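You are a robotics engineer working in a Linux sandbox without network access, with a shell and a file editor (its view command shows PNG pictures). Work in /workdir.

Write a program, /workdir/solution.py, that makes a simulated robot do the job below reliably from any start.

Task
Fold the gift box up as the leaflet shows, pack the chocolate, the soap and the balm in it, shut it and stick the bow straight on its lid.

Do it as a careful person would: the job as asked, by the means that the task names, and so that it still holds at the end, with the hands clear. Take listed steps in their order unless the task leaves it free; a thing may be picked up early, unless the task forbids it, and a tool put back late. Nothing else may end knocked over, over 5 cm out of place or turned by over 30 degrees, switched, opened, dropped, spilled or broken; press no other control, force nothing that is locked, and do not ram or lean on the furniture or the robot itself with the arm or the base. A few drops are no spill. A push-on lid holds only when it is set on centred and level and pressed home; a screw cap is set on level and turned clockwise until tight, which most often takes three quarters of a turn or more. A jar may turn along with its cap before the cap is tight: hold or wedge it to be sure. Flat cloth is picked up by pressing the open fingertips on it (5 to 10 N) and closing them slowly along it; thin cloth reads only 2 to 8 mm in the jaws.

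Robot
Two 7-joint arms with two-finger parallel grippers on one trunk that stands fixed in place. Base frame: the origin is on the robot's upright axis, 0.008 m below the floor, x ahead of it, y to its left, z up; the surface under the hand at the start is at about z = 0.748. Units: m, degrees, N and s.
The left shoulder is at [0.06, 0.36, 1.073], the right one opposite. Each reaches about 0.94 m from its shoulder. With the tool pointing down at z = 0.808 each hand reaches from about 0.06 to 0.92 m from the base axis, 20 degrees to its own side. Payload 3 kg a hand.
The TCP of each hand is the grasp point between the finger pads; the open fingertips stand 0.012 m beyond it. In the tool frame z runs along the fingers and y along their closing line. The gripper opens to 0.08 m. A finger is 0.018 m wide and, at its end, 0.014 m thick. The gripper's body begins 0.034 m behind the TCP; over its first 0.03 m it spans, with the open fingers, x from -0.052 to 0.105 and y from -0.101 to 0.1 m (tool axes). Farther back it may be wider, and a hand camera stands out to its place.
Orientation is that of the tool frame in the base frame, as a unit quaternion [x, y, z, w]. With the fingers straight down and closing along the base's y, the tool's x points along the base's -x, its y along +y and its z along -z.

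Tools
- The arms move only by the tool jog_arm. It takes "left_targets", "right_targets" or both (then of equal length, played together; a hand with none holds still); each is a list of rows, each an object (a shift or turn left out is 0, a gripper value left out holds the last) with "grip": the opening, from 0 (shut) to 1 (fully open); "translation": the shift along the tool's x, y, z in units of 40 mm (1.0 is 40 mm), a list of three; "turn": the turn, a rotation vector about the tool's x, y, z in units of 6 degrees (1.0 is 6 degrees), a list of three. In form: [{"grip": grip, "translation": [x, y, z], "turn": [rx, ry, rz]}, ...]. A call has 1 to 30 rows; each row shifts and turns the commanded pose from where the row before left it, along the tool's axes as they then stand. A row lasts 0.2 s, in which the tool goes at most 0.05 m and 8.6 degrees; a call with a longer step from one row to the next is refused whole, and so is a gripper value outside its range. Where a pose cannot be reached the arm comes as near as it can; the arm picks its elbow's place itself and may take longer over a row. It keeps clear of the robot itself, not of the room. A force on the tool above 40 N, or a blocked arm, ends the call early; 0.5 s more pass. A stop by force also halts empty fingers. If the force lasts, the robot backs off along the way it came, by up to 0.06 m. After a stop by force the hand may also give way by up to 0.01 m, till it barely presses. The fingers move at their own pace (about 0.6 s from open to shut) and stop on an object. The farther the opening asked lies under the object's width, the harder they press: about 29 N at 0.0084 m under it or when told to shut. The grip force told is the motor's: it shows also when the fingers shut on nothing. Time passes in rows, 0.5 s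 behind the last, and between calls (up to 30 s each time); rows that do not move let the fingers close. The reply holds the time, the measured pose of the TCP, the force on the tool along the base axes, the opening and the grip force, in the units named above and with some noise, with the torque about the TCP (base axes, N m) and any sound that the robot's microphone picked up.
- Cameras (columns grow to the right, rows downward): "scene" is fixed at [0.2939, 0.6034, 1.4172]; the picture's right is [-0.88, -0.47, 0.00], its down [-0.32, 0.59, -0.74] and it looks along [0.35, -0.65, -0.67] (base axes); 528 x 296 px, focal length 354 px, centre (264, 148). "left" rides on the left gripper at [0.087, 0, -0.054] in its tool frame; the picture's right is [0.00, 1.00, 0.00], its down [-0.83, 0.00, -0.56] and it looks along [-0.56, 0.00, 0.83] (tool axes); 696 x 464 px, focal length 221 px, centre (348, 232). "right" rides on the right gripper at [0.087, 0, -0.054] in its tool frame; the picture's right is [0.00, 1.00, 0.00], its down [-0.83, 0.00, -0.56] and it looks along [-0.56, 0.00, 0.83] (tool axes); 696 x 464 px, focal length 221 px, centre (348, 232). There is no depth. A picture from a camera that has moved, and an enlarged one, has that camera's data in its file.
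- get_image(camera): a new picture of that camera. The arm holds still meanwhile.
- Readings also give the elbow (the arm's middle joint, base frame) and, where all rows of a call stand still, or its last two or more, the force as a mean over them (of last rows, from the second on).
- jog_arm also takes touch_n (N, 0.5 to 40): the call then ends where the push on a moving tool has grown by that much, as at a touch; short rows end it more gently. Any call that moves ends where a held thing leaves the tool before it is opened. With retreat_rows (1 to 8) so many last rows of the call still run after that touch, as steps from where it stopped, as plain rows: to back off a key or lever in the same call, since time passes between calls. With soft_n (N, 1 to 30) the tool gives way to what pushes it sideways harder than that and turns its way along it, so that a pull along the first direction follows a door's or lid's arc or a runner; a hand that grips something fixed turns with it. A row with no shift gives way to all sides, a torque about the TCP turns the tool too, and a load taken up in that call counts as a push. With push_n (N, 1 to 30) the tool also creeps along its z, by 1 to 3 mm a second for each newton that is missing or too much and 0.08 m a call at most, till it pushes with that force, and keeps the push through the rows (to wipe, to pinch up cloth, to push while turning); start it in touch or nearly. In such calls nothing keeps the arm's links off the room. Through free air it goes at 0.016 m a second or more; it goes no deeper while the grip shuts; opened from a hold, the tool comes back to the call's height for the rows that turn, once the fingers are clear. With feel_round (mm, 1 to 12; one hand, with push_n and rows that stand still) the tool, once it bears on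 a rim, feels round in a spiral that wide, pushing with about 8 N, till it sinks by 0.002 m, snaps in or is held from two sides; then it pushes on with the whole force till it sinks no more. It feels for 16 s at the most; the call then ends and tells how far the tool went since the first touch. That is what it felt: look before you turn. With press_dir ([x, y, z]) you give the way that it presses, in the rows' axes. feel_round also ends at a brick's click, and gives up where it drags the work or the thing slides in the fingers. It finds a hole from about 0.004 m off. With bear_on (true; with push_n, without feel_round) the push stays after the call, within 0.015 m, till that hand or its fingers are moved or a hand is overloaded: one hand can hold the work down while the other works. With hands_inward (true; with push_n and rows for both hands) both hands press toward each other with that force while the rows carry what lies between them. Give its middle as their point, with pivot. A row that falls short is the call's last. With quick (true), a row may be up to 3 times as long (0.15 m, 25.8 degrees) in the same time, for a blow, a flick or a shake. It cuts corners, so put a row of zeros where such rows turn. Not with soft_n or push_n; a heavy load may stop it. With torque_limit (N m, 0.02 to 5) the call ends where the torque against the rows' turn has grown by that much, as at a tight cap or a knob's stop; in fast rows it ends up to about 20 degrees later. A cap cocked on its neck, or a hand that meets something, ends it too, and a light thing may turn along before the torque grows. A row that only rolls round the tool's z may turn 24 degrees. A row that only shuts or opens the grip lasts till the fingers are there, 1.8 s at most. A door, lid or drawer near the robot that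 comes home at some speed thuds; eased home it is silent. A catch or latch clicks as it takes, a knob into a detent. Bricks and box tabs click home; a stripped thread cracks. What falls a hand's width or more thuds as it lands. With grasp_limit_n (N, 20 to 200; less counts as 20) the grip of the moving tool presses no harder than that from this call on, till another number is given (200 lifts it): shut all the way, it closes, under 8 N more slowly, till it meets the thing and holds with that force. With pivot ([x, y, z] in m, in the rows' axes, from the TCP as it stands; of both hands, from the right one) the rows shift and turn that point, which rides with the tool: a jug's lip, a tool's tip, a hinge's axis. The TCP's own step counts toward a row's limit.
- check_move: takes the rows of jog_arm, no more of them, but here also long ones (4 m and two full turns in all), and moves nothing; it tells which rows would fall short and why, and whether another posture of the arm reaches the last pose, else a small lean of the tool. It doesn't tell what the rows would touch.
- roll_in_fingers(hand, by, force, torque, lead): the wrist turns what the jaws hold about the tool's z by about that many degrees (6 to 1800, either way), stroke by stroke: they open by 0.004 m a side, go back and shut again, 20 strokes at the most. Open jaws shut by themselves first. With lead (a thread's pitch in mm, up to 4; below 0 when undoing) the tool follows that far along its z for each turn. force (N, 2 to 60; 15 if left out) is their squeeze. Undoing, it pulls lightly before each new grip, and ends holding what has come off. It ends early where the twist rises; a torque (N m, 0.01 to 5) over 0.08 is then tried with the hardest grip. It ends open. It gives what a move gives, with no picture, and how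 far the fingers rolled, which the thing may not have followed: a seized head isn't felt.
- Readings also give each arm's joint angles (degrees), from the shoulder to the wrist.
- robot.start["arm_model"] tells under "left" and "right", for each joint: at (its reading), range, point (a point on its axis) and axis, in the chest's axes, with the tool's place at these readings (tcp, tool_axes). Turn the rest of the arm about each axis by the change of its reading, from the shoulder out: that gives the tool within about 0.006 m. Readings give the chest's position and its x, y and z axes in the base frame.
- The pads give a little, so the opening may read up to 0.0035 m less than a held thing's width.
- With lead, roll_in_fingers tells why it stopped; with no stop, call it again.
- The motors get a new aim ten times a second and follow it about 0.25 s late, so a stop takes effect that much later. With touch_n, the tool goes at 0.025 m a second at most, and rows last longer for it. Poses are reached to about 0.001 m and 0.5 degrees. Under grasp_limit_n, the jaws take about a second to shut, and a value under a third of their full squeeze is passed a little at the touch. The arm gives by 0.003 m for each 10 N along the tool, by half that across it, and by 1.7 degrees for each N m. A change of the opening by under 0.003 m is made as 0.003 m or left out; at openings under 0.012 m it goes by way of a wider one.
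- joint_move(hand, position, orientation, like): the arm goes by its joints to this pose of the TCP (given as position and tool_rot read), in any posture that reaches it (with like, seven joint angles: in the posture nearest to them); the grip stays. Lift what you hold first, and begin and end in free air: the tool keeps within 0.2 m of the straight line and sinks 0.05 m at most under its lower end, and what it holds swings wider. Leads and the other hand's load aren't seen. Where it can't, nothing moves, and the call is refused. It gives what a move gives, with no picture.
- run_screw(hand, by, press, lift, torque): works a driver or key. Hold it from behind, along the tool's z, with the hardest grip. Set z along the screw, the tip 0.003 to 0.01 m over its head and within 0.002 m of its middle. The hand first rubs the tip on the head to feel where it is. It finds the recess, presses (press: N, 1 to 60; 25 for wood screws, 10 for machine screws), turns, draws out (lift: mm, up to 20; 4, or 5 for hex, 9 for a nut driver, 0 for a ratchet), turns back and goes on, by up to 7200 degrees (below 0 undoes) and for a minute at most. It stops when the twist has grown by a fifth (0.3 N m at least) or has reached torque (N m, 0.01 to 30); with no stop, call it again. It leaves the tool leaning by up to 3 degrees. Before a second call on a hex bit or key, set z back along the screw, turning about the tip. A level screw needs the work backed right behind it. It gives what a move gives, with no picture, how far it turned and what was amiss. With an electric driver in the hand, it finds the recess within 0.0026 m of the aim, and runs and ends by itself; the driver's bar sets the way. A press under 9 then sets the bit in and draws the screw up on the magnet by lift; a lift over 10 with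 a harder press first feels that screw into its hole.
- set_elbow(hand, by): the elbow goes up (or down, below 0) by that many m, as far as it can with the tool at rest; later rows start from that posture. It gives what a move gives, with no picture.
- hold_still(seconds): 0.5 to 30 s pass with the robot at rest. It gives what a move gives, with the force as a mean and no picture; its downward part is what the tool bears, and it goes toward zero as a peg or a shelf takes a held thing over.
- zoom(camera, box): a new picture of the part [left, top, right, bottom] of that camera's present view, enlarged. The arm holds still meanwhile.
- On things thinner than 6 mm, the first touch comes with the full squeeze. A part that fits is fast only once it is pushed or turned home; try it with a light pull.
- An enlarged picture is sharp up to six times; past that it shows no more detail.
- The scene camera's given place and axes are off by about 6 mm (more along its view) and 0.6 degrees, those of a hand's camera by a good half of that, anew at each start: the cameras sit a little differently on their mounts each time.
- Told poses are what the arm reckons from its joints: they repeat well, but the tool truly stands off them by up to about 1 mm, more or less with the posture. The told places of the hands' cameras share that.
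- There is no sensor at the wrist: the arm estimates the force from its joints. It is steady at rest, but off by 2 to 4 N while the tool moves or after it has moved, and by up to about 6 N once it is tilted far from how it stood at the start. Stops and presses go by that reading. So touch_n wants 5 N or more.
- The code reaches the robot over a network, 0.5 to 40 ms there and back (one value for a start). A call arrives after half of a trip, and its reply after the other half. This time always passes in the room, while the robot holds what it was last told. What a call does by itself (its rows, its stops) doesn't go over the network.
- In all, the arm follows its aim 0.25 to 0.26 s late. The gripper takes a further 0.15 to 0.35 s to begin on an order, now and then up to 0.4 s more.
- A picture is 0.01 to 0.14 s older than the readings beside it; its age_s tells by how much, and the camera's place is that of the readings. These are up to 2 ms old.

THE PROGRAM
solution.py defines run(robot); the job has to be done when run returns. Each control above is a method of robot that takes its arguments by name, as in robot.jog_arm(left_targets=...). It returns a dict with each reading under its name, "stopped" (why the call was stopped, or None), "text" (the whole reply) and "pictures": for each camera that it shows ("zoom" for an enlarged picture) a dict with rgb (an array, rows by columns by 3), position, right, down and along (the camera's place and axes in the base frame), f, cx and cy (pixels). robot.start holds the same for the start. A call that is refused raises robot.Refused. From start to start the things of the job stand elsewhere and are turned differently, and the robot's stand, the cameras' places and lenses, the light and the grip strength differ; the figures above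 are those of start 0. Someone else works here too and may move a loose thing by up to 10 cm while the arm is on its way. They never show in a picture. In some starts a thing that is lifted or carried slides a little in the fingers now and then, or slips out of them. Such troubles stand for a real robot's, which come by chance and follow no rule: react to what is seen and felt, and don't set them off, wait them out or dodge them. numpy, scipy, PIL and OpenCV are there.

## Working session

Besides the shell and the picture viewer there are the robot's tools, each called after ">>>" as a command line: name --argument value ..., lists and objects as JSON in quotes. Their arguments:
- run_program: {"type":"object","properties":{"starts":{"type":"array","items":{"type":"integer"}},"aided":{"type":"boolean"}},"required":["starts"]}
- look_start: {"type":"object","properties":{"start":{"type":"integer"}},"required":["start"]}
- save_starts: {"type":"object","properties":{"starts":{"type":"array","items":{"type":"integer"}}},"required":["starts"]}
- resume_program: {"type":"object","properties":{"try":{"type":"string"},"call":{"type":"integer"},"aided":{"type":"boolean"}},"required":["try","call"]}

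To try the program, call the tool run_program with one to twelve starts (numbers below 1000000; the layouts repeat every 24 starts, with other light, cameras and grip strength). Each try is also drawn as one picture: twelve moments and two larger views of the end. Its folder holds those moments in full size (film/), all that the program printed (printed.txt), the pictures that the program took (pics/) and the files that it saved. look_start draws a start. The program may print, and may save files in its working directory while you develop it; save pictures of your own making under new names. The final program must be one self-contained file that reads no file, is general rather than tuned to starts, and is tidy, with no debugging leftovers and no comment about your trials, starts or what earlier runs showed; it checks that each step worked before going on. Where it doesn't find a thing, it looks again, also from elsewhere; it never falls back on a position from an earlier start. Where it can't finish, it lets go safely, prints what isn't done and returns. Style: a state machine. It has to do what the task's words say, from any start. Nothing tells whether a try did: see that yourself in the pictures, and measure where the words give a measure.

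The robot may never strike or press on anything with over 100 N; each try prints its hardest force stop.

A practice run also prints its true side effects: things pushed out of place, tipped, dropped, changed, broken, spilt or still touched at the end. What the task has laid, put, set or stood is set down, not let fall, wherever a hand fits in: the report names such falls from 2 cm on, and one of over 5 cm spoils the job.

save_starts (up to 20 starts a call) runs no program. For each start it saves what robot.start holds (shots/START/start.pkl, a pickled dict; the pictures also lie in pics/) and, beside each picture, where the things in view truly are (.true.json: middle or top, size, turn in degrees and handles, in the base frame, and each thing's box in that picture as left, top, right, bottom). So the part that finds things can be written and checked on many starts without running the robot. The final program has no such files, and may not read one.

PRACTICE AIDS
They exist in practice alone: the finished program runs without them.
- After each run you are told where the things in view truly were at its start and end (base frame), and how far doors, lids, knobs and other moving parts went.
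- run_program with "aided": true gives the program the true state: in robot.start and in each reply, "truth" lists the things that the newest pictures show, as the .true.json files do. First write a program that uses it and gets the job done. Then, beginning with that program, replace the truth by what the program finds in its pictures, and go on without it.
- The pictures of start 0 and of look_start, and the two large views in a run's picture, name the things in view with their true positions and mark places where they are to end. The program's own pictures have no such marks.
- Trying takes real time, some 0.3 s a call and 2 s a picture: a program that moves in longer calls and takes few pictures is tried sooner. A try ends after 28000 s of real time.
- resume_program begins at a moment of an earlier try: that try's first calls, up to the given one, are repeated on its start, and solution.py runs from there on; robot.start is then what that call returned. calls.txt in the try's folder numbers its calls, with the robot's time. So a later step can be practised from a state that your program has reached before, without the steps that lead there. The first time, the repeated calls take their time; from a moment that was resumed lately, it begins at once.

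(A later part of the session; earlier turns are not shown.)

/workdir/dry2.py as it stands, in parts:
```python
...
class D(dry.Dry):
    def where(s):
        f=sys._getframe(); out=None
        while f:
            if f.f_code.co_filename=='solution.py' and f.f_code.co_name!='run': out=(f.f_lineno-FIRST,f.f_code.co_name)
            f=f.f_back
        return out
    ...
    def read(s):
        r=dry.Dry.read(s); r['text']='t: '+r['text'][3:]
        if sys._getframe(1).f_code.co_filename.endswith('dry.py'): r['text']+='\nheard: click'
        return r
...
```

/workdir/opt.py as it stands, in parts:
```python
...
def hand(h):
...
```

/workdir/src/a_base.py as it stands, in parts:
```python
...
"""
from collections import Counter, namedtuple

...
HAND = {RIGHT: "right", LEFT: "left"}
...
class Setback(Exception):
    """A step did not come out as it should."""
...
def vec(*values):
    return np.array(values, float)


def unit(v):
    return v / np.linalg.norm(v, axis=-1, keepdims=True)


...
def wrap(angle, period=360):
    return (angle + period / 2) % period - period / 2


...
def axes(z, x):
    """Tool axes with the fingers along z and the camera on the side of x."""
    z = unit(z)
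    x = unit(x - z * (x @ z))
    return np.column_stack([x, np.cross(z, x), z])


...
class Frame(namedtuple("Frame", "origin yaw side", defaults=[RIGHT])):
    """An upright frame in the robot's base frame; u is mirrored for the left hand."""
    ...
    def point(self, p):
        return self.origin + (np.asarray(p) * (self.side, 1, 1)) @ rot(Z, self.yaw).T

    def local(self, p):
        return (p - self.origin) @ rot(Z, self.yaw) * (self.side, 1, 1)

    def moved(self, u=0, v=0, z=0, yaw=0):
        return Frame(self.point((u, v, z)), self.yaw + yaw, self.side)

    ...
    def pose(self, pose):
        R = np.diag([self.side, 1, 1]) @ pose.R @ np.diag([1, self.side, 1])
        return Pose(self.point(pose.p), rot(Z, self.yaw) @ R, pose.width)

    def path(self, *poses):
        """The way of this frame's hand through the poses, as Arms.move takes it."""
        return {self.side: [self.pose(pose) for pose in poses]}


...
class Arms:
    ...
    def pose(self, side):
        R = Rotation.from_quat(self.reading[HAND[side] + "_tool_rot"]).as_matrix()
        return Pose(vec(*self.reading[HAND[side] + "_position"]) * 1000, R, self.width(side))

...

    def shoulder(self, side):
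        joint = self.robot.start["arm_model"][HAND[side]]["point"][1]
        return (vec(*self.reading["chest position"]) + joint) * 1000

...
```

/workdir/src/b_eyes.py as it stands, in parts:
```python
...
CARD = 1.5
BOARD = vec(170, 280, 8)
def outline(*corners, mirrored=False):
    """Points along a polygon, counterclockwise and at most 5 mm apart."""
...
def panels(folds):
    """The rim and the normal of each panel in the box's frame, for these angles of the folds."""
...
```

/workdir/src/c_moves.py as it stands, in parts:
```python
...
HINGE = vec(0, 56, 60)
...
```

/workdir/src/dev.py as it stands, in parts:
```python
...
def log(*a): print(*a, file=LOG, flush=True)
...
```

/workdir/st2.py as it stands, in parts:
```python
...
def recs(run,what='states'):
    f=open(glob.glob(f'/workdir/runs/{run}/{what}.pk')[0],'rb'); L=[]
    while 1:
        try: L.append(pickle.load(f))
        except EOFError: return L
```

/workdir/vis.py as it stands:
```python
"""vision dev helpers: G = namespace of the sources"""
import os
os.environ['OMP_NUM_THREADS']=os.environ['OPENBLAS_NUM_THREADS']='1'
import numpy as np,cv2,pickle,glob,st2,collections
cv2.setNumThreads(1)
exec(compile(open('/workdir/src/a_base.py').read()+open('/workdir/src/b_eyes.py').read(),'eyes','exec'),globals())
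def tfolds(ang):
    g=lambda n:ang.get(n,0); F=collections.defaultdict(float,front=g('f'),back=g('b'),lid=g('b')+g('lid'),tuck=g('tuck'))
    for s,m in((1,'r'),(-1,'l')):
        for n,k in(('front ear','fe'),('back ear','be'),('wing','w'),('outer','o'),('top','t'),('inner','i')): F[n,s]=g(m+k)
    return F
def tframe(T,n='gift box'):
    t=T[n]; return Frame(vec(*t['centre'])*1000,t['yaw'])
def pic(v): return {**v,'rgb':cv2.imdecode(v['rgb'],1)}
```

View /workdir/tmp/m.png

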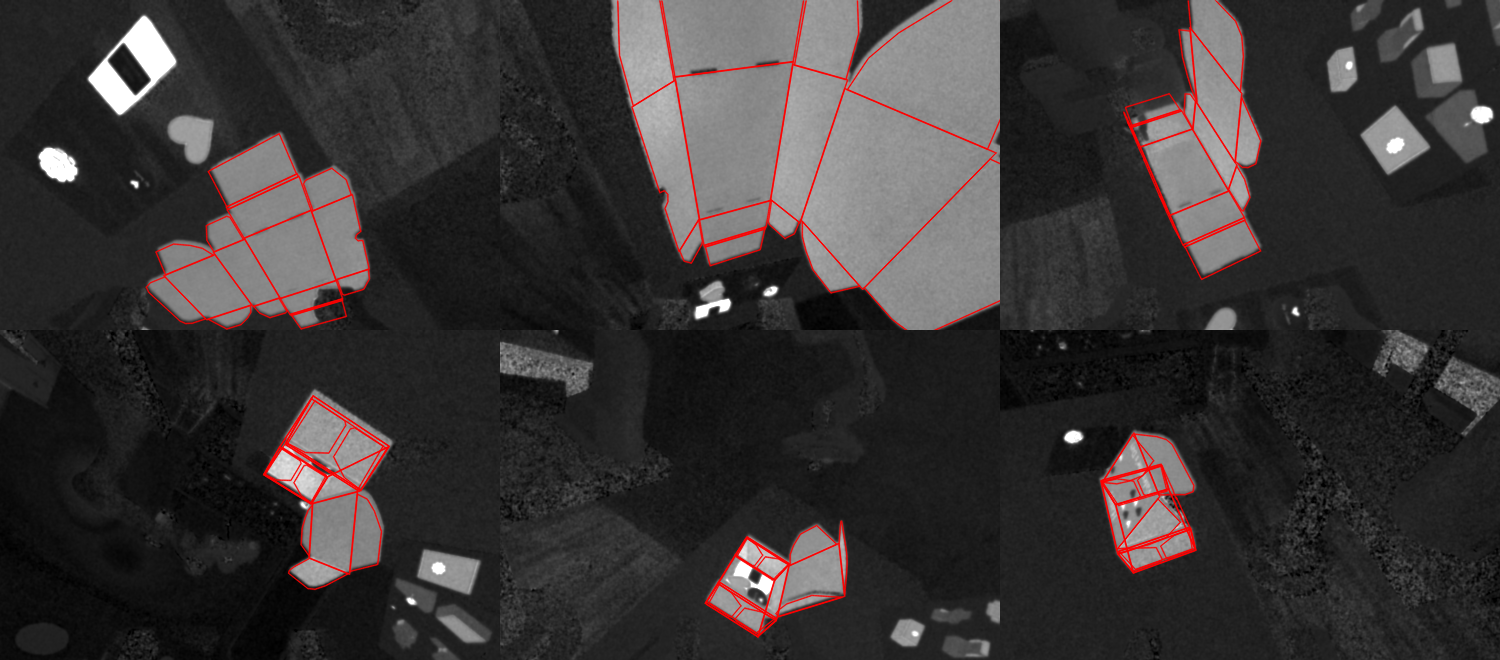

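```bash
cd /workdir && cat >> src/b_eyes.py <<'E'
def oblong(width, length):
    return outline((width / 2, -length / 2), (width / 2, length / 2), mirrored=True)


ROUND = np.linspace(0, 2 * np.pi, 32, endpoint=False) + 0.1
DISC = np.column_stack([np.cos(ROUND), np.sin(ROUND)]) / 2
HEART = np.column_stack([-27 * np.sin(ROUND) ** 3, sum(
    size * np.cos(k * ROUND) for k, size in enumerate((4.3, 21.9, -8.4, -3.4, -1.7)))])

# What a thing looks like from above: its rim, the colour in which it stands out and by how
# much, the heights of its contour toward the camera and away from it, and its rim's period.
Look = namedtuple("Look", "rim colour contrast near far period")
LOOKS = {
    "chocolate": Look(oblong(42, 85), "red", 0.8, 0, 16, 180),
    "soap": Look(HEART, "lilac", 0.2, 0, 18, 360),
    "balm": Look(DISC * 44, "white", 0.3, 17, 17, 1),
    "bow": Look(DISC * 44, "red", 0.6, 5, 13, 1),
    "board": Look(oblong(*BOARD[:2])[2::5], "brown", 0.4, 0, 8, 180),
    "edge": Look(oblong(700, 0)[5:140:3], "grey", 0.25, 0, 0, 360),
}


# -------------------------------------------------------------------------------------- eyes

def block(*layers):
    """The corners of a solid, from layers of (z, least x, most x, least y, most y)."""
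    return vec(*[(x, y, z) for z, *spans in layers for x in spans[:2] for y in spans[2:]])


def hand_solids(hand):
    solids = [block((-33, -20, 20, -102, 102), (-125, -32, 32, -102, 102))]
    for sign in (-1, 1):
        for layers in (((13, -10, 10, -1, 15), (-8, -10, 10, -1, 18)),
                       ((-8, -10, 10, 0, 18), (-25, -12, 12, 0, 27), (-37, -12, 12, 0, 27))):
            solids.append((block(*layers) + Y * hand.width / 2) * (1, sign, 1))
    return [solid @ hand.R.T + hand.p for solid in solids]


def arm_solids(hand, elbow):
    camera = block((-45, -54, 110, -22, 22), (-88, -54, 110, -22, 22))
    wrist = block((-100, -50, 50, -50, 50), (-270, -75, 75, -75, 75))
    camera, wrist = (solid @ hand.R.T + hand.p for solid in (camera, wrist))
    return [camera, wrist, np.vstack([wrist[4:], elbow + 60 * np.eye(3), elbow - 60 * np.eye(3)])]


def climb(score, start, steps, rounds):
    """Pattern search for the best score, halving the steps from round to round."""
    best, top = vec(*start), score(vec(*start))
    for scale in 0.5 ** np.arange(rounds):
        for _ in range(6):
            before = top
            for step in np.vstack([np.diag(steps), -np.diag(steps)]) * scale:
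                if (value := score(best + step)) > top:
                    best, top = best + step, value
            if top == before:
                break
    return best


def grid(*ranges):
    return np.stack(np.meshgrid(*ranges), axis=-1).reshape(-1, len(ranges)).astype(float)


class Camera:
    """What is known of a hand's camera: its colour cast and how it is off on its mount."""

    def __init__(self):
        self.tint = np.ones(3, np.float32)
        self.mount = np.zeros(6)


class View:
    """A picture, with the parts marked that the robot does not hide."""

    def __init__(self, camera, picture, solids):
        self.camera = camera
        self.position = vec(*picture["position"]) * 1000
        self.axes = vec(picture["right"], picture["down"], picture["along"])
        self.focal, self.middle = picture["f"], vec(picture["cx"], picture["cy"]) - 0.5
        self.rgb = cv2.GaussianBlur(picture["rgb"].astype(np.float32), (0, 0), 0.8) + 4
        hulls = [cv2.convexHull(np.float32(self.project(solid))) for solid in solids
                 if np.any((solid - self.position) @ self.axes[2] > 10)]
        self.free = cv2.dilate(self.paint(hulls), np.ones((7, 7))) == 0

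    def project(self, points):
        mount = self.camera.mount
        turn = cv2.Rodrigues(np.radians(mount[3:]))[0]
        seen = (points - self.position) @ (turn @ self.axes).T - mount[:3]
        return seen[..., :2] / np.maximum(seen[..., 2:], 10) * self.focal + self.middle

    def paint(self, polygons, shrink=1):
        image = np.zeros(self.rgb[::shrink, ::shrink].shape[:2], np.uint8)
        for polygon in polygons:
            cv2.fillPoly(image, [np.int32(polygon * 8 / shrink)], 1, shift=3)
        return image

    def colour(self, name):
        """How much of a colour each pixel has; nan where the robot is in the way."""
        r, g, b = cv2.split(self.rgb / self.camera.tint)
        mean = (r + g + b) / 3
        image = {"card": lambda: r + b - 2 * g,
                 "pink": lambda: (r + b - 2 * g) / mean,
                 "red": lambda: (r - g) / mean,
                 "lilac": lambda: np.maximum(b - g, 0) / mean,
                 "white": lambda: np.log(np.minimum(g, b)),
                 "brown": lambda: np.maximum(g - b, 0) / mean,
                 "grey": lambda: 0.3 * np.log(mean) - abs(r - b) / mean}[name]()
        return np.where(self.free, image, np.nan)

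    @staticmethod
    def sample(image, pixels):
        return ndimage.map_coordinates(image, (pixels[..., 1], pixels[..., 0]), order=1,
                                       cval=np.nan)

    def balance(self):
        """Takes the table for grey."""
        pixels = self.project(grid(range(500, 850, 8), range(-450, 550, 8), [740]))
        rgb = np.column_stack([self.sample(np.where(self.free, channel, np.nan), pixels)
                               for channel in cv2.split(self.rgb)])
        rgb = rgb[rgb.min(axis=1) > 30]
        chroma, tint = rgb / rgb.mean(axis=1, keepdims=True), np.ones(3)
        for reach in (0.2, 0.1, 0.05, 0.05):
            tint = np.median(chroma[np.linalg.norm(chroma - tint, axis=1) < reach], axis=0)
        self.camera.tint = np.float32(tint)

    def rims(self, box, shape):
        """Where the rims of the panels' faces lie in the picture."""
        eye = box.local(self.position)
        faces = [rim + normal * np.sign(normal @ (eye - rim[0])) * CARD / 2
                 for rim, normal in shape]
        pixels = self.project(box.point(np.vstack(faces)))
        return np.split(pixels, np.cumsum([len(face) for face in faces[:-1]]))

    def contour(self, rims, reach):
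        """For the rim points on the box's contour: index, normal, and distance to the card's end."""
        normals = []
        for rim in rims:
            ahead = np.roll(rim, -1, 0) - np.roll(rim, 1, 0) + 1e-9
            normals.append(unit(ahead[:, ::-1] * (1, -1))
                           * np.sign(cv2.contourArea(np.float32(rim), True)))
        points, normals = np.vstack(rims), np.vstack(normals)
        cover = self.sample(np.float32(self.paint(rims)),
                            points + vec(-3, 2.5, 5)[:, None, None] * normals)
        index = np.flatnonzero((cover[0] > 0.9) & (cover[1] + cover[2] < 0.1))
        offsets = np.arange(-reach - 1, reach + 1.1, 0.25)
        rays = points[index, None] + offsets[:, None] * normals[index, None]
        card, pink = (self.sample(self.colour(name), rays) for name in ("card", "pink"))
        fall = np.nan_to_num(card[:, :-8] - card[:, 8:]) * (pink[:, :-8] - pink[:, 8:] > 0.07)
        fall *= (pink[:, :-8] > 0.15) & (pink[:, 8:] < 0.35)
        distance = np.where(fall.max(axis=1) > 4, offsets[4:-4][fall.argmax(axis=1)], 99)
        seen = np.isfinite(card).all(axis=1)
        return index[seen], normals[index[seen]], distance[seen]


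class Eyes:
    """Keeps track of the box, its folds, the gifts, their board and the table's edge."""

    def __init__(self, robot, arms):
        self.robot, self.arms = robot, arms
        self.cameras = {side: Camera() for side in HAND}
        self.box = Frame(vec(600, 190, 740), -90)
        self.folds = defaultdict(float)
        self.gifts = {}
        self.board = self.edge = None

    def view(self, side, reading=None):
        reading = reading or self.robot.get_image(camera=HAND[side])
        dev_picture(self, side, reading)  #DEV
        other, elbow = self.arms.pose(-side), self.arms.elbow(-side)
        solids = hand_solids(self.arms.pose(side)) + hand_solids(other) + arm_solids(other, elbow)
        return View(self.cameras[side], reading["pictures"][HAND[side]], solids)

    def look(self, *sides, folds=None):
        """Finds the box anew, and the angles of the folds for which an expected one is given."""
        self.fit([self.view(side) for side in sides], folds or {})

    def fit(self, views, folds):
        self.folds.update(folds)
        guess, names = self.box, list(folds)
        wide = grid(range(-120, 121, 40), range(-160, 161, 40), range(-30, 31, 15))
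        for starts in (np.zeros((1, 3)), wide):
            self.overlay(views, names, starts)
            for reach in (6, 3, 3):
                share = self.align(views, names, reach)
            dev_fit(self, guess, folds, share)  #DEV
            if share > 0.6:
                return
            self.box = guess
            self.folds.update(folds)
        raise Setback("the box is not seen as expected")

    def varied(self, change, names):
        """The box's frame and folds after a change of x, y, yaw and the named folds."""
        folds = self.folds.copy()
        for name, angle in zip(names, change[3:]):
            folds[name] += angle
        return Frame(self.box.origin + (*change[:2], 0), self.box.yaw + change[2]), folds

    def overlay(self, views, names, starts):
        """Lays the box roughly over the pink of the pictures."""
        def score(change):
            box, folds = self.varied(change, names)
            shape = panels(folds)
            return sum(np.sum(gain * view.paint(view.rims(box, shape), 3))
                       for view, gain in zip(views, gains)) - 0.3 * np.sum(abs(change))

        gains = [np.nan_to_num(np.clip(view.colour("pink")[::3, ::3] * 8 - 1.7, -1, 1))
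                 for view in views]
        start = max(np.pad(starts, ((0, 0), (0, len(names)))), key=score)
        best = climb(score, start, [16, 16, 8] + [24] * len(names), 4)
        self.box, self.folds = self.varied(best, names)

    def align(self, views, names, reach, height_doubt=0):
        """One least-squares step that draws the box's contour onto the card's.

        With a doubt of the table's height, that and the cameras' mounts are corrected too.
        Returns the share of the contour that was found.
        """
        def gaps(change):
            box, folds = self.varied(change, names)
            shape = panels(folds)
            if height_doubt:
                box = box.moved(z=change[-13])
                for camera, mount in zip(self.cameras.values(), mounts + change[-12:].reshape(2, 6)):
                    camera.mount = mount
            return np.hstack([np.sum(np.vstack(view.rims(box, shape))[index] * normals, axis=1)
                              for view, (index, normals, _) in zip(views, contours)])

        mounts = vec(*[camera.mount for camera in self.cameras.values()])
        doubts, strays = [10, 10, 5] + [10] * len(names), [0] * (3 + len(names))
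        if height_doubt:
            doubts += [height_doubt] + [2, 2, 3, 0.25, 0.25, 0.25] * 2
            strays += [0, *mounts.flat]
        contours = [view.contour(view.rims(self.box, panels(self.folds)), reach) for view in views]
        wanted = np.hstack([distance for *_, distance in contours])
        change, here = np.zeros(len(doubts)), gaps(np.zeros(len(doubts)))
        slopes = np.column_stack([gaps(step / 10) - here for step in np.eye(len(doubts))]) * 10
        stiffness = np.diag(1 / vec(*doubts) ** 2)
        for width in np.linspace(reach / 2, 0.7, 5):
            weights = (wanted < 99) / (1 + ((wanted - slopes @ change) / width) ** 2)
            change = np.linalg.solve(slopes.T * weights @ slopes + stiffness,
                                     slopes.T @ (weights * wanted) - stiffness @ strays)
        found = np.sum(abs(wanted - gaps(change) + here) < 2)
        self.last = contours, wanted - slopes @ change  #DEV
        self.box, self.folds = self.varied(change, names)
        if height_doubt:
            self.box = self.box.moved(z=change[-13])
        return found / max(len(wanted), 50)

    def level(self, places):
        """The height of what a gift would lie on at these places: table, board or box."""
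        table = self.box.origin[2] - CARD / 2
        points = np.pad(places, ((0, 0), (0, 1)))
        in_box = np.all(abs(self.box.local(points)[:, :2]) < (80, 55), axis=1)
        level = table + in_box * (CARD + HINGE[2] * (self.folds["lid"] > 160))
        if self.board:
            level += BOARD[2] * np.all(abs(self.board.local(points)[:, :2]) < BOARD[:2] / 2, axis=1)
        return level

    def locate(self, views, name, places, spacing):
        """The frame in which a thing stands out best, from rows of (x, y, yaw), and how well."""
        def scores(places, gap):
            turns = np.exp(1j * np.radians(places[:, 2:]))
            points = places[:, :2] @ (1, 1j)
            points, outward = points[:, None] + rim * turns, normals * turns
            level, total, count = self.level(places[:, :2])[:, None], 0, 0
            for view, image in zip(views, images):
                far = ((points - view.position[:2] @ (1, 1j)) * outward.conj()).real > 0
                z = level + np.where(far, look.far, look.near)
                inner, outer = (view.sample(image, view.project(np.dstack([at.real, at.imag, z])))
                                for at in (points - outward * gap, points + outward * gap))
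                contrast = np.tanh((inner - outer) / look.contrast * 1.5)
                total, count = total + np.nansum(contrast, 1), count + np.isfinite(contrast).sum(1)
            return total / np.maximum(count, 0.8 * len(rim))

        look = LOOKS[name]
        rim = look.rim @ (1, 1j)
        normals = np.exp(1j * np.angle(np.roll(rim, 1) - np.roll(rim, -1))) * 1j
        images = [view.colour(look.colour) for view in views]
        best = places[np.argmax(np.hstack([
            scores(part, spacing) for part in np.array_split(places, 1 + len(places) // 4000)]))]
        size = vec(1, 1, np.degrees(1 / abs(rim).max()) * (look.period > 1))
        for gap in (spacing * 0.7, 3, 2):
            near = best + grid(*[np.linspace(-gap, gap, 9)] * 3) * size
            best = near[np.argmax(scores(near, gap) + scores(near, gap / 2))]
        origin = vec(*best[:2], self.level(best[None, :2])[0])
        return Frame(origin, best[2]), scores(best[None], 4)[0]

    def find_furniture(self, views):
        """Finds the table's edge and the board with the gifts."""
        self.board = None
        places = grid(range(380, 561, 6), [100], np.arange(-102, -77.9, 1))
        self.edge, edge_score = self.locate(views, "edge", places, 6)
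        places = grid(range(520, 821, 12), range(-420, 60, 12), range(-180, 0, 6))
        self.board, board_score = self.locate(views, "board", places, 12)
        dev_note("furniture", edge_score, board_score)  #DEV
        if min(edge_score, board_score) < 0.4:
            raise Setback("the table's edge or the board is not seen")

    def find_gift(self, views, name, around, reach):
        """Looks for a gift within reach of a point. True if it is seen."""
        steps = np.arange(-reach, reach + 1, 5)
        places = grid(steps + around[0], steps + around[1], range(0, LOOKS[name].period, 12))
        frame, score = self.locate(views, name, places[places[:, 0] < 890], 5)
        dev_gift(self, name, frame, score)  #DEV
        if score > 0.45:
            self.gifts[name] = frame
        return score > 0.45


E
python3 - <<'E'
p='src/a_base.py'; s=open(p).read()
s=s.replace("Counter, namedtuple","Counter, defaultdict, namedtuple")
s=s.replace('''    def shoulder(self''','''    def elbow(self, side):
        return vec(*self.reading[HAND[side] + "_elbow"]) * 1000

    def shoulder(self''')
open(p,'w').write(s)
E
cat >> vis.py <<'E'
class FakeArms(Arms):
    def __init__(s): pass
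def dev_picture(*a): pass
NOTE={}
def dev_fit(e,g,f,share): NOTE['share']=share
def dev_note(*a): NOTE['note']=a
def dev_gift(e,n,fr,sc): NOTE['gift']=fr,sc
def views(E,l):
    E.arms.reading=l['reading']; return [E.view(v['side'],{'pictures':{HAND[v['side']]:pic(v)}}) for v in l['views']]
def ff(v,d=1): return ','.join(f'{x:.{d}f}' for x in np.ravel(v))
def err(E,l):
    t=tframe(l['truth']); return np.r_[t.local(E.box.origin),wrap(E.box.yaw-t.yaw)]
def survey(L,touch=True):
    E=Eyes(None,FakeArms()); V=views(E,L[0])
    for v in V: v.balance()
    E.fit(V,{}); E.e0=err(E,L[0]); V+=views(E,L[1])+views(E,L[2])
    for reach in(8,6,3,3): sh=E.align(V,[],reach,10)
    E.e1=err(E,L[0]); E.sh=sh
    if touch:
        E.box.origin[2]=tframe(L[0]['truth']).origin[2]
        for reach in(6,3,3): sh=E.align(V,[],reach,0.1)
    E.e2=err(E,L[0]); return E,V
E
cat > tmp/v1.py <<'E'
import sys,time; sys.path.insert(0,'/workdir')
from vis import *
for run in sorted(glob.glob('/workdir/runs/0[56][157]_*/looks.pk')):
    run=run.split('/')[-2]
    if run[:3]=='055' and run[-2:]!='18': continue
    L=st2.recs(run,'looks'); t=time.time(); E,V=survey(L); t1=time.time(); E.find_furniture(V); b=tframe(L[2]['truth'],'chocolate').moved(-43.5,69.5)
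    print(run[4:],ff(E.e0,0),'|',ff(E.e1),'|',ff(E.e2),f'{E.sh:.2f} edge',ff([E.edge.origin[0],E.edge.yaw],0),'board',ff(np.r_[b.local(E.board.origin)[:2],wrap(b.yaw-E.board.yaw,180)],0),ff(NOTE['note'][1:]),f'{t1-t:.1f}s {time.time()-t1:.1f}s')
E
python3 tmp/v1.py
```

```text
Traceback (most recent call last):
  File "/workdir/tmp/v1.py", line 6, in <module>
    L=st2.recs(run,'looks'); t=time.time(); E,V=survey(L); t1=time.time(); E.find_furniture(V); b=tframe(L[2]['truth'],'chocolate').moved(-43.5,69.5)
                                                                           ~~~~~~~~~~~~~~~~^^^
  File "eyes", line 554, in find_furniture
  File "eyes", line 542, in locate
  File "eyes", line 527, in scores
  File "eyes", line 516, in level
NameError: name 'HINGE' is not defined. Did you mean: 'WING'?
```

```bash
cd /workdir && ls && wc -l src/*
```

```text
__pycache__
build.py
dry.py
dry2.py
exp.py
geo.py
job.py
kin.py
last.sh
lib.py
mk.sh
mont.py
opt.py
opt1.py
pics
runs
shots
show.sh
solution.py
src
st.py
st2.py
start0
t1.py
t1_045.py
t1_051.py
t_side.py
tmp
tr.py
ut.py
vis.py
  205 src/a_base.py
   32 src/b_aided.py
  366 src/b_eyes.py
  143 src/c_moves.py
  545 src/d_job.py
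   38 src/dev.py
 1329 total
```

```bash
cd /workdir && cat src/a_base.py src/c_moves.py
```

```text
"""Folds a gift box from its flat blank, packs three gifts, shuts it and sticks a bow on it.

Lengths are in millimetres and angles in degrees. The box's frame sits in the middle of its
floor: u to the right, v to the back (toward the lid) and z up. Hand poses are written for the
right hand in that frame; the left hand takes them in the mirrored frame.
"""
from collections import Counter, defaultdict, namedtuple

import cv2
import numpy as np
from scipy import ndimage
from scipy.spatial.transform import Rotation

RIGHT, LEFT = 1, -1
HAND = {RIGHT: "right", LEFT: "left"}
X, Y, Z = np.eye(3)


class Setback(Exception):
    """A step did not come out as it should."""


# ---------------------------------------------------------------------------------- geometry

def vec(*values):
    return np.array(values, float)


def unit(v):
    return v / np.linalg.norm(v, axis=-1, keepdims=True)


def rot(axis, angle):
    return cv2.Rodrigues(unit(axis) * np.radians(angle))[0]


def wrap(angle, period=360):
    return (angle + period / 2) % period - period / 2


def slope(angle):
    """The direction that rises by this angle from v, over the top toward the front."""
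    return rot(X, angle) @ Y


def axes(z, x):
    """Tool axes with the fingers along z and the camera on the side of x."""
    z = unit(z)
    x = unit(x - z * (x @ z))
    return np.column_stack([x, np.cross(z, x), z])


class Pose(namedtuple("Pose", "p R width", defaults=[0])):
    """Place of the TCP, tool axes and jaw opening."""

    def opened(self, width):
        return self._replace(width=width)

    def shifted(self, u=0, v=0, z=0):
        return self._replace(p=self.p + (u, v, z))

    def backed(self, distance):
        return self._replace(p=self.p - self.R[:, 2] * distance)

    def tipped(self, angle, v):
        """Turned about the line along u that lies on the table at v."""
        turn = rot(X, angle)
        return Pose(turn @ (self.p - Y * v) + Y * v, turn @ self.R, self.width)


def touching(point, R, spot, width=0):
    """The pose that brings a spot of the hand (tool axes) to a point."""
    return Pose(vec(*point) - R @ spot, R, width)


class Frame(namedtuple("Frame", "origin yaw side", defaults=[RIGHT])):
    """An upright frame in the robot's base frame; u is mirrored for the left hand."""

    def of(self, side):
        return self._replace(side=side)

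    def point(self, p):
        return self.origin + (np.asarray(p) * (self.side, 1, 1)) @ rot(Z, self.yaw).T

    def local(self, p):
        return (p - self.origin) @ rot(Z, self.yaw) * (self.side, 1, 1)

    def moved(self, u=0, v=0, z=0, yaw=0):
        return Frame(self.point((u, v, z)), self.yaw + yaw, self.side)

    def toward(self, other, share):
        return Frame(self.origin + (other.origin - self.origin) * share,
                     self.yaw + wrap(other.yaw - self.yaw) * share, self.side)

    def pose(self, pose):
        R = np.diag([self.side, 1, 1]) @ pose.R @ np.diag([1, self.side, 1])
        return Pose(self.point(pose.p), rot(Z, self.yaw) @ R, pose.width)

    def path(self, *poses):
        """The way of this frame's hand through the poses, as Arms.move takes it."""
        return {self.side: [self.pose(pose) for pose in poses]}


# -------------------------------------------------------------------------------------- arms

class Arms:
    """Moves the hands through poses in the base frame and keeps the newest readings."""

    def __init__(self, robot):
        self.robot = robot
        self.reading = robot.start
        self.clicks = 0
        self.aim = {side: self.pose(side) for side in HAND}

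    def note(self, reading):
        self.reading = reading
        dev_reading(reading)  #DEV
        for line in reading["text"].splitlines():
            if line.startswith("heard"):
                self.clicks += line.count("click")

    def pose(self, side):
        R = Rotation.from_quat(self.reading[HAND[side] + "_tool_rot"]).as_matrix()
        return Pose(vec(*self.reading[HAND[side] + "_position"]) * 1000, R, self.width(side))

    def width(self, side):
        return self.reading[HAND[side] + "_width"] * 1000

    def force(self, side):
        return vec(*self.reading[HAND[side] + "_force"])

    def elbow(self, side):
        return vec(*self.reading[HAND[side] + "_elbow"]) * 1000

    def shoulder(self, side):
        joint = self.robot.start["arm_model"][HAND[side]]["point"][1]
        return (vec(*self.reading["chest position"]) + joint) * 1000

    def wait(self, seconds):
        self.note(self.robot.hold_still(seconds=seconds))

    def swing(self, side, pose, posture):
        """Goes to the pose by the joints, into the posture nearest to the given one."""
        self.note(self.robot.joint_move(
            hand=HAND[side], position=(pose.p / 1000).tolist(),
            orientation=Rotation.from_matrix(pose.R).as_quat().tolist(), like=list(posture)))
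        self.aim[side] = pose.opened(self.aim[side].width)
        if self.reading["stopped"]:
            self.resume()
            raise Setback(self.reading["stopped"])

    def resume(self):
        """After a stop the rows go on from where the hands are."""
        self.aim = {side: self.pose(side).opened(self.aim[side].width) for side in HAND}

    def move(self, paths, step=45, turn=8.4, **options):
        """Takes the hands through their poses in step. True if a touch ended the move."""
        rows = self.divide(paths, step, turn)
        while rows:
            now, rows = rows[:30], rows[30:]
            targets = {HAND[side] + "_targets": [self.row(side, row[side]) for row in now]
                       for side in paths}
            self.note(self.robot.jog_arm(**targets, **options))
            reason = self.reading["stopped"]
            if not reason and "out of reach" in self.reading["text"]:
                reason = "a pose is out of reach"
            if not reason:
                continue
            self.resume()
            if "left the tool" in reason:
                rest = now[int(reason.split()[3]) - 1:] + rows
                rows = self.divide({side: [row[side] for row in rest] for side in paths},
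                                   step, turn)
            elif "as much as was asked" in reason:
                return True
            else:
                raise Setback(reason)
        return False

    def divide(self, paths, step, turn):
        """Cuts the paths into rows no longer than step and turn."""
        rows, here = [], self.aim
        for goals in zip(*paths.values()):
            goals = dict(zip(paths, goals))
            shift = {side: goal.p - here[side].p for side, goal in goals.items()}
            twist = {side: Rotation.from_matrix(here[side].R.T @ goal.R).as_rotvec()
                     for side, goal in goals.items()}
            count = 1 + int(0.9999 * max(
                max(np.linalg.norm(shift[side]) / step,
                    np.degrees(np.linalg.norm(twist[side])) / turn) for side in goals))
            for share in np.arange(1, count + 1) / count:
                rows.append({side: Pose(here[side].p + shift[side] * share,
                                        here[side].R @ cv2.Rodrigues(twist[side] * share)[0],
                                        goal.width) for side, goal in goals.items()})
            here = goals
        return rows

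    def row(self, side, pose):
        last, self.aim[side] = self.aim[side], pose
        twist = Rotation.from_matrix(last.R.T @ pose.R).as_rotvec()
        return {"translation": (last.R.T @ (pose.p - last.p) / 40).tolist(),
                "turn": (np.degrees(twist) / 6).tolist(),
                "grip": float(np.clip(pose.width / 80, 0, 1))}


# -------------------------------------------------------------------------------- hand poses

TIP = vec(0, 0, 12)
HINGE = vec(0, 56, 60)
UPRIGHT = axes(-Z, -Y)
INWARD = axes(-Z, -X)
OUTWARD = axes(-Z, X)
CLEAR = vec(290, -40, 230)

# Joint angles near which an arm has room for each kind of work.
POSTURES = {
    ("front", LEFT): (-45, 74, 94, 135, -94, 109, 4),
    ("hold", LEFT): (-90, 61, 94, 152, -92, 45, -14),
    ("ears", LEFT): (-43, -5, 25, 147, 78, 63, 43),
    ("tuck", LEFT): (-88, 65, 99, 135, -62, 80, -45),
    ("wing", LEFT): (-95, 82, 85, 125, -18, 74, -59),
    ("nip", LEFT): (-77, 47, 60, 118, 27, 88, 27),
    ("prop", LEFT): (-61, 26, 45, 119, 30, 87, 42),
    ("lid", RIGHT): (-65, 42, 78, 145, 85, 45, -49),
    ("ears", RIGHT): (-10, 6, 35, 136, 102, 33, 44),
    ("hold", RIGHT): (-26, 24, 64, 134, -65, 19, -5),
    ("upright", RIGHT): (-69, 50, 94, 130, -55, 67, 54),
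    ("wing", RIGHT): (-80, 80, 83, 130, -15, 54, -56),
    ("nip", RIGHT): (-70, 55, 68, 122, 28, 68, 32),
    ("cup", RIGHT): (-79, 55, 97, 146, -102, 54, -8),
}


def leaning(angle):
    """Tool axes with the camera in front and the wrist leaning outward."""
    return rot(Y, angle) @ UPRIGHT


def rake(height):
    """Shut fingertips in the corner between the side flap and the back ear of the blank."""
    return touching((154, 62, height), rot(X, 15) @ UPRIGHT, (9, 0, 12))


def front_pinch(angle):
    """Jaws on the far end of the front wall, which stands at this angle."""
    along = slope(180 - angle)
    return Pose(vec(-62, -56, 0) + along * 48, axes(X * 0.5 - along, X))


def lid_pinch(back, lid):
    """Jaws on the flat wing, from the side, for these angles of back wall and lid."""
    along = slope(back + lid)
    return Pose(vec(118, 56, 0) + slope(back) * 60 + along * 72, axes(along * 0.15 - X, -along))


def front_hold(angle=90):
    """Jaws on the near end of the front wall, from above."""
    return Pose(vec(60, -56, 47), rot(Y, 15) @ OUTWARD).tipped(90 - angle, -56)


def ear_push(end, angle, reach=36, gap=0):
    """Shut fingers on the outer face of the front (end -1) or back (end 1) ear."""
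    if end < 0:
        R = rot(Z, -25) @ rot(Y, 58) @ INWARD
    else:
        R = rot(Z, -5) @ rot(Y, 68) @ INWARD @ rot(Z, -6)
    turn = rot(Z, -angle * end)
    normal = turn @ Y * end
    room = 1 + gap + 14 * abs(normal @ R[:, 1]) + 9 * abs(normal @ R[:, 0])
    return touching(vec(83.5, 56 * end, 37) + turn @ X * reach + normal * room, R, TIP)


def ear_nip(u, v, width):
    """One fingertip on the folded back ear at (u, v), the other behind the back wall."""
    R = rot(Y, 66) @ INWARD @ rot(Z, -10)
    return touching((u, v, 34), R, (0, -width / 2, 12), width)


def flap_lift(angle, reach=103):
    """Shut fingertips under the side flap, which stands at this angle."""
    R = rot(Z, -20) @ rot(Y, 40) @ INWARD
    return touching(vec(85.7, -30, 0) + rot(Y, -angle) @ (reach, 0, -1), R, (9, 0, 12))


def flap_push(u, z):
    """The back of the inner finger of the open hand at (u, z)."""
    return touching((u, -8, z), leaning(25), (0, 42, 12), 56)


def flap_roll(angle, reach, lean, width=None):
    """The inner finger on the inner wall, rolled over by angle; the other on the outer wall."""
    a = np.radians(angle)
    u = 85.7 - 4.7 * np.sin(a / 2) - reach * np.sin(a) + 0.75 * np.cos(a)
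    z = 60 + 4.7 * np.cos(a / 2) + reach * np.cos(a) + 0.75 * np.sin(a)
    width = width or (86.5 - u) / np.cos(np.radians(lean))
    return touching((u, -8, z), leaning(lean), (0, width / 2, 12), width)


def astride(z, width):
    """The hand astride the doubled side wall."""
    return Pose(vec(83.4, -8, z), UPRIGHT, width)


def tuck_pinch(lid, tuck):
    """Jaws on the tuck flap; here and below, lid is the lid's slope."""
    along = slope(lid + tuck)
    return Pose(HINGE + X * 45 + slope(lid) * 110 + along * 46, axes(-along, X))


def wing_pinch(lid, wing):
    """Jaws on the wing, which is folded by this angle."""
    along = rot(slope(lid), -wing) @ X
    R = axes(-along - slope(lid) * np.tan(np.radians(25)), along)
    return Pose(HINGE + X * 77.5 + slope(lid) * 76 + along * 39, R)


def wing_nip(lid, u, depth=35):
    """One fingertip holds the wing in at u, the other spans the ridge of lid and tuck flap."""
    span = np.clip(lid + 40, 116, 177)
    down = slope(span + 90)
    skew = np.radians(np.interp(lid, (66, 120), (20, 35)))
    R = axes(-X + down * np.tan(skew), slope(span))
    width = 46.7 / np.cos(skew)
    point = HINGE + X * u + slope(lid) * 110 + down * 46 + slope(lid + 90) * (depth - 35)
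    return touching(point, R, (0, -width / 2, 12), width)


def back_prop(v=56.5):
    """Shut fingers behind the back wall, from the side."""
    return touching((51, v, 42), rot(Z, 22) @ rot(Y, 64) @ INWARD, (9, -14, 12))


def tuck_cup(lid, tuck, reach, width=None):
    """One fingertip bends the tuck flap in, the other rests on the lid."""
    R = axes(slope(305), X)
    tuck_normal, lid_normal = slope(lid + tuck + 90), slope(lid + 90)
    point = X * -30 + slope(lid) * 110 + slope(lid + tuck) * reach
    point -= tuck_normal * (0.75 + 14 * max(0, tuck_normal @ R[:, 1]))
    width = width or (point @ lid_normal + 0.75) / (R[:, 1] @ lid_normal)
    return touching(HINGE + point, R, (0, width / 2, 12), width)


def lid_press(lid):
    """The rear fingertip alone on the lid, near its front edge."""
    point = HINGE - X * 30 + slope(lid) * 98 - slope(lid + 90) * 0.75
    return touching(point, axes(slope(305), X), (0, -22.5, 12), 45)
```

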